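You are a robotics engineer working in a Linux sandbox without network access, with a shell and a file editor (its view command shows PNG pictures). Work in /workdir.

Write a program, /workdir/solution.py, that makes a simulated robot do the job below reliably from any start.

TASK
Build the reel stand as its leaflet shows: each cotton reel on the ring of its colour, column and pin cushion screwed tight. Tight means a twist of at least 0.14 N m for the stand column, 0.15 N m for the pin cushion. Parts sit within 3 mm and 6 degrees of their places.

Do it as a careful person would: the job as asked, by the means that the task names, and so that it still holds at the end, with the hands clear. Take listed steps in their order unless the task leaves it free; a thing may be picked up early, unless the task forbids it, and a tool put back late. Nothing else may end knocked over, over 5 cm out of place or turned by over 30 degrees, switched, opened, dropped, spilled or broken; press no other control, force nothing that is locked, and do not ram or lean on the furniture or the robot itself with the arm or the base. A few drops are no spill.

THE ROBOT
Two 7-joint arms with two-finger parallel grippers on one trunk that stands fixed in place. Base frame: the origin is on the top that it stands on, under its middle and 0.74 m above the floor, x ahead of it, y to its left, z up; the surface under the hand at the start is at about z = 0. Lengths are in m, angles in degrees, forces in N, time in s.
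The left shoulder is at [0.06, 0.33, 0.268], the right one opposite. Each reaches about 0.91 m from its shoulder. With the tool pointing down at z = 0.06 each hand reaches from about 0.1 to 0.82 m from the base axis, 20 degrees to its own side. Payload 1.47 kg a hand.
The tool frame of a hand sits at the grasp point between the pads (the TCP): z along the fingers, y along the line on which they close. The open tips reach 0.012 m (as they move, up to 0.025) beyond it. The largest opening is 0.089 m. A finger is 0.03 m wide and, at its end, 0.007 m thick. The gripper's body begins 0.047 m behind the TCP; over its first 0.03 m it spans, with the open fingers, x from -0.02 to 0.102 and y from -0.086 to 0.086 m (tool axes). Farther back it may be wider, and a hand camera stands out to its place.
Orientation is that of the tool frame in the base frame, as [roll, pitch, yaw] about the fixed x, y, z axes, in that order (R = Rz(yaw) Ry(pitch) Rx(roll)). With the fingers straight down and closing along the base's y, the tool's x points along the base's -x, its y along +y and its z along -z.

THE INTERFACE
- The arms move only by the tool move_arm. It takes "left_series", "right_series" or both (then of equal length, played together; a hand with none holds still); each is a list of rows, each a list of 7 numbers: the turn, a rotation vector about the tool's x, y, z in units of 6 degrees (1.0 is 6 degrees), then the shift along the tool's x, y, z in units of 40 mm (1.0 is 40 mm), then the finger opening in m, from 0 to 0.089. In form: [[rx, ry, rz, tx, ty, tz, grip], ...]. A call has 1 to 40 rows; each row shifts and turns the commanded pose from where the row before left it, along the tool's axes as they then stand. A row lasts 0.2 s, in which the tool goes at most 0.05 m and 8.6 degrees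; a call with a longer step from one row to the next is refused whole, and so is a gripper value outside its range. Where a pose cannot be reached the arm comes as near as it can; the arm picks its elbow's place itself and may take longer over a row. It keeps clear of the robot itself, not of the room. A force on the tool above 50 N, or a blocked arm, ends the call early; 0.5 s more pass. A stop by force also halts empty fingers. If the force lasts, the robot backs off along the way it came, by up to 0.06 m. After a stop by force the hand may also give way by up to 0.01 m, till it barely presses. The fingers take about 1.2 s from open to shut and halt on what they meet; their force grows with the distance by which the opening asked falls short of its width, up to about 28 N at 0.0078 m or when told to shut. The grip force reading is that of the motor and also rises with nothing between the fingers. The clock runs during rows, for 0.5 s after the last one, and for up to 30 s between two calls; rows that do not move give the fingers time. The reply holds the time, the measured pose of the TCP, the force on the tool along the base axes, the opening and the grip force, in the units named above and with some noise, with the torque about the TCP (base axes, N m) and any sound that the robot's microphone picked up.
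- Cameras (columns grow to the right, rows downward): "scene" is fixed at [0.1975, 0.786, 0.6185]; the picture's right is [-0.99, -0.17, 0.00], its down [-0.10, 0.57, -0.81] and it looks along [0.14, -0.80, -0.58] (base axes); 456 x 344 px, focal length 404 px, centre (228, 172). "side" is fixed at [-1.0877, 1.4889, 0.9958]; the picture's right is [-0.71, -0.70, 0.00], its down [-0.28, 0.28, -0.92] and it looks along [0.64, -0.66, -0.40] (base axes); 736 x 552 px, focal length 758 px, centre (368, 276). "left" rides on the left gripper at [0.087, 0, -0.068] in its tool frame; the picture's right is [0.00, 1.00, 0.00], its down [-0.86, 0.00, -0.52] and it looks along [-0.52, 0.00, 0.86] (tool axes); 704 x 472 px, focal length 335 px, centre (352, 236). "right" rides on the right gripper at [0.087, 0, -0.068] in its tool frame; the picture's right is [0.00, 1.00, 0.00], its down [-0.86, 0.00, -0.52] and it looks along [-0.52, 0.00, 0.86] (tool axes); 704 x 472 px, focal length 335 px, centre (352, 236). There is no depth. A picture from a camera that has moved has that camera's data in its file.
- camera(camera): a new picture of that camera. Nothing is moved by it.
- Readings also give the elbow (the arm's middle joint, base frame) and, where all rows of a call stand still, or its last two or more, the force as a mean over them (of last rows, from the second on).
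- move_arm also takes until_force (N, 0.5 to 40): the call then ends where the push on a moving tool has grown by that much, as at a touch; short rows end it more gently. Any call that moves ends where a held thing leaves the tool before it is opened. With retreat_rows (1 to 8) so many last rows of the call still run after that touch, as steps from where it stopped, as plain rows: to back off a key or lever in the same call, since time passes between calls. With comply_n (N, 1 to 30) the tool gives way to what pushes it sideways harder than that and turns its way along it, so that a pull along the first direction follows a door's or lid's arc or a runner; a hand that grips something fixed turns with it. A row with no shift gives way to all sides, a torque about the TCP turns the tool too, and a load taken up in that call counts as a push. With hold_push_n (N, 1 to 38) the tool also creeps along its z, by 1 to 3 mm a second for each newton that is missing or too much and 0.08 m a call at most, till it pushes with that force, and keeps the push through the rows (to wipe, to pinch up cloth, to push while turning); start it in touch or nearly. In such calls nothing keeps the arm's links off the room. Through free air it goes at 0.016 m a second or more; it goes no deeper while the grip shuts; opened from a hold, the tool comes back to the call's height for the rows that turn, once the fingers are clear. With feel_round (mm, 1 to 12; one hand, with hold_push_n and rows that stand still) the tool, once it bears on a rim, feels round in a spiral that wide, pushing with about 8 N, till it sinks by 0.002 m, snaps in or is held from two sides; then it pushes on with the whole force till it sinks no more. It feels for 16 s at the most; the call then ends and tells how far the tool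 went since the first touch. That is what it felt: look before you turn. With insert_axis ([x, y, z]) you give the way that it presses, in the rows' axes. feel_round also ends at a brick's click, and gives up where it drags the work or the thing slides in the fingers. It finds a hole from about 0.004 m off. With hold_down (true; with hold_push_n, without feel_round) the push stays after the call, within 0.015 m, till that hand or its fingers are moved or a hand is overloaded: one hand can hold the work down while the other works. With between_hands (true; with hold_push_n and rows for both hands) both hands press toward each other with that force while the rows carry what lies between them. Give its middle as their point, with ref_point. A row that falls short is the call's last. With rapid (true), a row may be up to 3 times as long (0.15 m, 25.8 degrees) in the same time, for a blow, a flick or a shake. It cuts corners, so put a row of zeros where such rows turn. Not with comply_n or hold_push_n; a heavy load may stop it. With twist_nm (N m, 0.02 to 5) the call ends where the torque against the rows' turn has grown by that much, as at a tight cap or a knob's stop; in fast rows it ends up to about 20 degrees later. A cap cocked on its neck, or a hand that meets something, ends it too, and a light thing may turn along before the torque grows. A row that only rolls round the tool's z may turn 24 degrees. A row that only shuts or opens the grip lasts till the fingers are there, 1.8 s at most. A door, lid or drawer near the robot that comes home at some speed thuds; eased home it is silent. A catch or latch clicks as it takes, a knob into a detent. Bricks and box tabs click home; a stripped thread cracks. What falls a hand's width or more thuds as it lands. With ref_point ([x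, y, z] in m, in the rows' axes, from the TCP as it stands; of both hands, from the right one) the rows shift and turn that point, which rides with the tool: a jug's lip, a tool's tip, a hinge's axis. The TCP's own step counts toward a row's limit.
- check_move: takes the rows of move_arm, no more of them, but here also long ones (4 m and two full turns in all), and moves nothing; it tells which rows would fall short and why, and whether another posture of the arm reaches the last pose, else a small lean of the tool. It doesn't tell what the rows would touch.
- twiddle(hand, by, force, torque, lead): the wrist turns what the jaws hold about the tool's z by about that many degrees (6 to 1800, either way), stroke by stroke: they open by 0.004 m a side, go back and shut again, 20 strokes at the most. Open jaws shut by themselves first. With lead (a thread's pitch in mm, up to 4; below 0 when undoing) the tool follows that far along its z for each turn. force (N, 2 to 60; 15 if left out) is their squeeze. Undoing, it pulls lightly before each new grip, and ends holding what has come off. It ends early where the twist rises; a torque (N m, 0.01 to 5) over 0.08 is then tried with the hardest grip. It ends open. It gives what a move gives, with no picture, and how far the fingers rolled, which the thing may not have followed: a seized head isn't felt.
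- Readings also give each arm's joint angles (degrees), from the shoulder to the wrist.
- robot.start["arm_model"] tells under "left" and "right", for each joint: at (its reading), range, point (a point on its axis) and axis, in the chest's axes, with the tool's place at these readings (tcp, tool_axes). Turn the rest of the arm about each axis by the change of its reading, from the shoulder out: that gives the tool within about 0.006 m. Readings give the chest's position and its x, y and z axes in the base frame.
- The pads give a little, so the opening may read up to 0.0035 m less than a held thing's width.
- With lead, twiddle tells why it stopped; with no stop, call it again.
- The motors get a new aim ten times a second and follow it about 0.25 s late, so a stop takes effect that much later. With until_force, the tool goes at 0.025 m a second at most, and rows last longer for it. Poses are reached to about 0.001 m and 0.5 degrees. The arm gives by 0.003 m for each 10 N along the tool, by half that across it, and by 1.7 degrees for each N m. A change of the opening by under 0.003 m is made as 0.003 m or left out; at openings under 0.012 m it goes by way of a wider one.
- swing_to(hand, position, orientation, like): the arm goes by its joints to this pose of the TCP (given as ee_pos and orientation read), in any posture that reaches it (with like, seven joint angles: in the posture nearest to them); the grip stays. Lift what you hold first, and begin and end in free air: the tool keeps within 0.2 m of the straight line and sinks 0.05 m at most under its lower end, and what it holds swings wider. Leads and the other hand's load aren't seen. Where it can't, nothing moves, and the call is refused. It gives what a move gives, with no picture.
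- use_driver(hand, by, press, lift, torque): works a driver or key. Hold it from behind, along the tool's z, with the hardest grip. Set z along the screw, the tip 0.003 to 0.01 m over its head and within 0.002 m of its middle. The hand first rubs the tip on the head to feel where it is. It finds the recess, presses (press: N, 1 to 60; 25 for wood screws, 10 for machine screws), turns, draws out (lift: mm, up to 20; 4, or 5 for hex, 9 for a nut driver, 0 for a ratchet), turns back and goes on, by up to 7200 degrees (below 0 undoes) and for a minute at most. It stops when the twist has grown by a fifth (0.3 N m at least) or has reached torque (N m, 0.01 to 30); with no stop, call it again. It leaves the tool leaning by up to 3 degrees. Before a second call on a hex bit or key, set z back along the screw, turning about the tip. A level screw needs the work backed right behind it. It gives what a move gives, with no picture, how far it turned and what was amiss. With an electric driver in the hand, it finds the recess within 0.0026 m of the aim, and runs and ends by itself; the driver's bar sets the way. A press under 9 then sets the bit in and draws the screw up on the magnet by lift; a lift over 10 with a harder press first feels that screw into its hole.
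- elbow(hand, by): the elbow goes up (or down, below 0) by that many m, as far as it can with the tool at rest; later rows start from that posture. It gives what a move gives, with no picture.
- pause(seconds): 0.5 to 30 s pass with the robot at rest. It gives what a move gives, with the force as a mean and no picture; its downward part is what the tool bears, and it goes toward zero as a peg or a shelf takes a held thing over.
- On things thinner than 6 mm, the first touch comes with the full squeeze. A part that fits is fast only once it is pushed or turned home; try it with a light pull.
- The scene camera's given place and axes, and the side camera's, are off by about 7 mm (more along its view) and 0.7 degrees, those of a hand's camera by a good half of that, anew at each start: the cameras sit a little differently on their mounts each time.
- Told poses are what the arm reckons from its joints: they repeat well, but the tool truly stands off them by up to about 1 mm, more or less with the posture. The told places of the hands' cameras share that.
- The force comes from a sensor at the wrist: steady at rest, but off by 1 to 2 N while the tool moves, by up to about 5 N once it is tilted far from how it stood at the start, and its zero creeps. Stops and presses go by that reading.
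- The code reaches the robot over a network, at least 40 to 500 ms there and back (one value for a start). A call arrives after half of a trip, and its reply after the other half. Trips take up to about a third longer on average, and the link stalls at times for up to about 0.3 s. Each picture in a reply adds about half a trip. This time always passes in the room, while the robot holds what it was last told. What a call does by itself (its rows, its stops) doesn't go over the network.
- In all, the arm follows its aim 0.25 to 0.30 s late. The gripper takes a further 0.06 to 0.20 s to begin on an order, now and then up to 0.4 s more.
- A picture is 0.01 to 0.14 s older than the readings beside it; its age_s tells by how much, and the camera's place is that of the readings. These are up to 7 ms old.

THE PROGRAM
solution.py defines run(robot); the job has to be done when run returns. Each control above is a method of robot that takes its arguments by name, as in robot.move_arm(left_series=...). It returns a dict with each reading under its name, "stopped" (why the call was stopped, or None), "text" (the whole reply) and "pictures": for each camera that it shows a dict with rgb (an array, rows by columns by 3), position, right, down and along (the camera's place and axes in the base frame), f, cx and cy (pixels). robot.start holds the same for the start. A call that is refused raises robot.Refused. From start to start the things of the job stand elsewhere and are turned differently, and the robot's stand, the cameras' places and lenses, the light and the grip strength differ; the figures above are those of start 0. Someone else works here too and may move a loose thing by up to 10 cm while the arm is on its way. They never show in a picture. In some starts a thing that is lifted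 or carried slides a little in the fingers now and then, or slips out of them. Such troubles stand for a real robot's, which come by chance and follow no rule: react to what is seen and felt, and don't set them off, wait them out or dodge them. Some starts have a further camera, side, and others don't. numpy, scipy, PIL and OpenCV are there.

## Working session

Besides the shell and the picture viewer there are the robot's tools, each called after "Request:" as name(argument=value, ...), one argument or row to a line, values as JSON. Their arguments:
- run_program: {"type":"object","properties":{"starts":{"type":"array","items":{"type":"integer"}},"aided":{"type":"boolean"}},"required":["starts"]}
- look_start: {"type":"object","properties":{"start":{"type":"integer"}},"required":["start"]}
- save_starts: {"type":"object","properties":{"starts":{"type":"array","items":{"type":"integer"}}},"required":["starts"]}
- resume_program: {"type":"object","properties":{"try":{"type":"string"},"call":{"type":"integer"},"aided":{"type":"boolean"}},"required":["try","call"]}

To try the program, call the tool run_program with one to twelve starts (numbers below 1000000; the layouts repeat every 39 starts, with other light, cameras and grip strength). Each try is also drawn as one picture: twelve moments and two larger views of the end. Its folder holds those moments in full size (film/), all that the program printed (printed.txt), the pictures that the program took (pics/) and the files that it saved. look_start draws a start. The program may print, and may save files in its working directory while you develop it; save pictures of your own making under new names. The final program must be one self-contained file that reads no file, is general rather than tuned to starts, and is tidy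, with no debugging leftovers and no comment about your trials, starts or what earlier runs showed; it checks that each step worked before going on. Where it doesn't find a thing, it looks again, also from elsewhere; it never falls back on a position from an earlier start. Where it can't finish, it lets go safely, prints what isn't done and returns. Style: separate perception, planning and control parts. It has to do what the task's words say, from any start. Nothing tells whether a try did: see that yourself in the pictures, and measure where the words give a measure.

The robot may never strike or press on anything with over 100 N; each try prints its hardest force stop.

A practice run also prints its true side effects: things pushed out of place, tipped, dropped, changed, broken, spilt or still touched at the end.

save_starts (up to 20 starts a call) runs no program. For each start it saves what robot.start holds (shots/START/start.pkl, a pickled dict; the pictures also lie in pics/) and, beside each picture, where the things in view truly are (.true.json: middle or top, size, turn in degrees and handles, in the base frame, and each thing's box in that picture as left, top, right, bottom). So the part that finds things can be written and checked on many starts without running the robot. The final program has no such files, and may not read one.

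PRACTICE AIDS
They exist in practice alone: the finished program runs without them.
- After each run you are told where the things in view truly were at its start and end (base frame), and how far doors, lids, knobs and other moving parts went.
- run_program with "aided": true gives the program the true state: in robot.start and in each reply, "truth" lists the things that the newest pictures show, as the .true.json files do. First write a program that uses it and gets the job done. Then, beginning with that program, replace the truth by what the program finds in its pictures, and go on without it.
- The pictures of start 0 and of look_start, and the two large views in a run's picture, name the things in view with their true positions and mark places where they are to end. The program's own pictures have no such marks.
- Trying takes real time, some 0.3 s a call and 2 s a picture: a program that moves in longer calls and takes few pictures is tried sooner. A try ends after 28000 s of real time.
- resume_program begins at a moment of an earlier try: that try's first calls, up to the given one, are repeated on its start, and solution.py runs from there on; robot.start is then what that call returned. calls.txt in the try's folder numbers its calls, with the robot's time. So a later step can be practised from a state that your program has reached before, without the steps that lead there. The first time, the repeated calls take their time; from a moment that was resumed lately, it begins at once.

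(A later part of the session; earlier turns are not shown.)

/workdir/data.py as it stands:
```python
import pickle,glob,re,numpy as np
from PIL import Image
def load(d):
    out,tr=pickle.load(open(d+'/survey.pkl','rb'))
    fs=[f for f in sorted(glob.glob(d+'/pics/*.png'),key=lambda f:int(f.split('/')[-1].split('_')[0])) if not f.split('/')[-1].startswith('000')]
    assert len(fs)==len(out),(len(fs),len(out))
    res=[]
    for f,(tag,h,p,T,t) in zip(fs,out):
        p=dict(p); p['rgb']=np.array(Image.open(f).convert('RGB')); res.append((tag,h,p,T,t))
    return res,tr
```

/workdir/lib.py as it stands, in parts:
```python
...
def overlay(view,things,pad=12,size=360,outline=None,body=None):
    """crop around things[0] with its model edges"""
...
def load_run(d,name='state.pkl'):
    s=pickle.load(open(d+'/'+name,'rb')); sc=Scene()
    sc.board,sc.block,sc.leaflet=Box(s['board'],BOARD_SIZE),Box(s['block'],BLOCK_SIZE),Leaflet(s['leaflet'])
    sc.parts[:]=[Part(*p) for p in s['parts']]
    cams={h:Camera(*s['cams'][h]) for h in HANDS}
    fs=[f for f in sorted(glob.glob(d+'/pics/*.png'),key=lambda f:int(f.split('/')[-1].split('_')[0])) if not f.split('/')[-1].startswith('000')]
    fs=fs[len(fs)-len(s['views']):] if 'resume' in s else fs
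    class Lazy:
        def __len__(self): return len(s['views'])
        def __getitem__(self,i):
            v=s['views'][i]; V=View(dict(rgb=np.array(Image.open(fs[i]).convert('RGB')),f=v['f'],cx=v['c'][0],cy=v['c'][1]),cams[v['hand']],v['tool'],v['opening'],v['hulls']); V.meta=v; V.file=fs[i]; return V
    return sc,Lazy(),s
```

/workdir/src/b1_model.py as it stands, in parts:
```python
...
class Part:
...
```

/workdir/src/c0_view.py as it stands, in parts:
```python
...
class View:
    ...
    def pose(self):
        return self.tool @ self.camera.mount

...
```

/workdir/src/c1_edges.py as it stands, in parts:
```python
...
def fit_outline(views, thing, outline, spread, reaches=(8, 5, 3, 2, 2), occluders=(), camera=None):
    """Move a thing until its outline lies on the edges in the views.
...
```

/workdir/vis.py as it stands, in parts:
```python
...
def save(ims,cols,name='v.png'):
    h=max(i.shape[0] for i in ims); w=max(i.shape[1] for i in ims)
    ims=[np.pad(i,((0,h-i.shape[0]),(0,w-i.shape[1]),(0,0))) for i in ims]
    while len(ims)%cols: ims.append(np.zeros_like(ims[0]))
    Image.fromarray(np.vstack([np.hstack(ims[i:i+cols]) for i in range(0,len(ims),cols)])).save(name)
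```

```bash
cd /workdir && head -c 2600 $(ls -d runs/* | tail -1)/printed.txt | cut -c1-200
```

```text
===== blue reel
inspect (0.594851175243671, 0.5406307399325978) [ 0.4233 -0.1109  0.0103] 1.0
hover 0.56 [-0.8449 -0.0518 -0.0136]
grip 0.0296 [ 0.1 -0.3  0. ] [0.0275 0.3093 0.0295]
lift [ 0.2  0.  -0.3]
cost 0.12263809724501326
 inhand 0.48 [-0.3482  0.0846  0.294 ] [-0.4081 -0.1519]
 foot 0.99 108 [ 0.505  -0.692   0.1249]
  touch [-0.2  0.6  0.3] [-0.1 -0.3  0.4] ["stopped in row 2 (right hand): the force on the tool changed by as much as was asked; the commanded pose now lies on the row's line, as far along as t"]
  push8 [0.2 0.8 0.2] [-1.6 -1.   7.7] []
  push13 [ 1.   1.2 -1.4] [-4.1 -3.7 14.6] []
 truth ([0.325, -0.011, 0.057], 0) [ 0.3236 -0.0115  0.0576]
===== green reel
inspect (0.0, 0.5353643535574656) [ 0.1808 -0.2005  0.0141] 19.8
FAIL there is no free way for the arm
===== thimble
inspect (0.27978305223573474, 0.22981529903968537) [ 0.311  -0.1256  0.0107] 19.5
hover 0.21 [-1.2705  1.3106 -0.0023]
grip 0.0189 [ 0.1 -0.1  0.2] [0.0008 0.3692 0.4129]
lift [ 0.  -0.3 -0.4]
cost 1.5510233564599591
 inhand 0.3 [ 2.0264 -0.5548  1.5871] [-0.3086  1.3795]
 foot 0.8 103 [0.5214 0.0415 0.2018]
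  touch [-0.   0.  15.7] [ 0.2 -0.4 -0.2] ["stopped in row 7 (right hand): the force on the tool changed by as much as was asked; the commanded pose now lies on the row's line, as far along as t"]
  feel [-2.1 -1.2  0.8] [ 0.2 -0.4  0.7] ['the right tool went since the first touch: [-0.0027, -0.0018, -0.0147]', 'stopped in row 6 (right hand): it sank and bears again, or is held from two sides; 
  push8 [-1.8 -0.2  0.2] [ 0.1 -2.9  6.3] []
  push13 [-1.9  0.3 -0.9] [-2.  -4.4 12.5] []
 truth ([0.243, 0.035, 0.046], 0) [0.2424 0.0339 0.0469]
===== dish
inspect (0.7978714652727745, 0.6689060426642472) [0.1622 0.1594 0.0296] 179.3
FAIL the arm refused a swing
===== cushion
inspect (0.811262857392989, 0.6768104411203982) [0.3018 0.1739 0.011 ] 1.9
hover 0.68 [-1.122  -0.5683  0.0199]
grip 0.0496 [-0.2  0.5  0.8] [ 0.0544 -0.0007  0.3541]
lift [-0.1  0.6  0.3]
cost 0.01714619944004332
 inhand 0.43 [0.0081 0.1711 0.1808] [-0.3651 -0.8428]
 foot 0.96 145 [-0.4341  0.3729  0.1252]
  touch [-0.7 -1.   5.1] [-0.9  0.3  0.8] ["stopped in row 10 (left hand): the force on the tool changed by as much as was asked; the commanded pose now lies on the row's line, as far along as t"]
  push8 [-0.5 -1.   5. ] [-4.3  0.9  8.3] []
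  tw [ 0.1 -0.7  2.5] [-0.2  0.6  0.6] ['fingers rolled: 1010.0', 'strokes: 7']
  tw [0.  0.4 2.1] [0.  0.6 0.7] ['fingers rolled: 890.0', 'strokes: 6']
  tw [0.3 0.4 0.8] [0.  1.  0.9] ['fingers rolled: 257.0
```

```bash
cd /workdir
grep -n -i refus runs/012_start7/calls.txt | cut -c1-400; ls runs/012_start7/pics/*.png | wc -l
python3 -c "
from lib import *
sc,V,s=load_run('runs/012_start7'); print(len(V))
for i in range(len(V)): print(i,V[i].file[-14:],V[i].meta['hand'],V[i].tool[:3,3],V[i].opening)
" 2>&1 | tail -30
```

```text
22
21
0 /227_right.png right [ 0.4164 -0.1141  0.1041] 0.0888
1 /230_right.png right [ 0.4225 -0.1181  0.1043] 0.0888
2 /234_right.png right [ 0.4233 -0.1109  0.1206] 0.0888
3 /238_right.png right [ 0.3227 -0.0108  0.1549] 0.0296
4 /246_right.png right [ 0.324  -0.0113  0.1484] 0.0884
5 /257_right.png right [ 0.324  -0.0113  0.1484] 0.0884
6 /258_right.png left [ 0.174  -0.2007  0.1039] 0.0888
7 s/263_left.png right [ 0.3007 -0.1195  0.0933] 0.0884
8 /270_right.png right [ 0.3008 -0.127   0.0928] 0.0884
9 /273_right.png right [ 0.3109 -0.126   0.1039] 0.0884
10 /276_right.png right [0.2424 0.034  0.0991] 0.0189
11 /286_right.png right [0.24   0.0326 0.1317] 0.0884
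12 /297_right.png right [0.24   0.0326 0.1317] 0.0884
13 /298_right.png right [0.1619 0.1662 0.0924] 0.0884
14 /306_right.png right [0.155  0.1628 0.0922] 0.0884
15 /309_right.png left [0.2948 0.1694 0.1107] 0.0888
16 s/315_left.png left [0.3009 0.1657 0.1105] 0.0888
17 s/319_left.png left [0.3024 0.1739 0.1197] 0.0888
18 s/322_left.png left [0.2963 0.0342 0.2085] 0.0496
19 s/330_left.png left [0.2968 0.036  0.2544] 0.0888
20 s/344_left.png left [0.2968 0.036  0.2544] 0.0888
```

```bash
cd /workdir && sed -i "s/    fs=fs\[len(fs)-len(s\['views'\]):\] if 'resume' in s else fs/    fs=fs[len(fs)-len(s['views']):]/" lib.py && python3 -c "
from lib import *
sc,V,s=load_run('runs/012_start7')
th=Part('thimble',pose([0.306,-0.123,0.009])); di=Part('dish',pose([0.162,0.160,0.0095])); cu=Part('cushion',pose([0.301,0.174,0.009])); re=Part('reel',pose([0.422,-0.110,0.009]),'blue')
ims=[]
for p,idx in ((th,(7,8,9)),(di,(13,14)),(cu,(15,17)),(re,(0,))):
    vs=[V[i] for i in idx]; f=fit_outline(vs,p,turned_edges,[1,1,1,1,1,0],(3,2,2)); print(f.support,f.pose[:3,3]); p.pose=f.pose
    ims+=[overlay(v,[p],size=350) for v in vs]
ims+=[cv2.resize(V[i].rgb[170:400,237:467],(350,350),interpolation=cv2.INTER_CUBIC) for i in (3,10,18)]
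ims+=[cv2.resize(V[11].rgb[50:350,200:500],(350,350),interpolation=cv2.INTER_CUBIC)]
save(ims,4)
"; sed -n '/^2[45]/p' runs/012_start7/calls.txt | tail -12
```

```text
0.4104671872403771 [ 0.3066 -0.1235  0.01  ]
0.6102860453831886 [0.1622 0.1596 0.0104]
0.6300908978658603 [0.3009 0.1738 0.0107]
0.556706950436172 [ 0.4232 -0.1105  0.0095]
248 613.3 s move_arm
249 615.4 s move_arm
250 616.7 s pause
251 617.1 s camera
252 617.7 s camera
253 621.0 s swing_to
254 623.2 s swing_to
255 624.6 s pause
256 624.9 s camera
257 627.7 s swing_to
258 629.1 s pause
259 629.4 s camera
```

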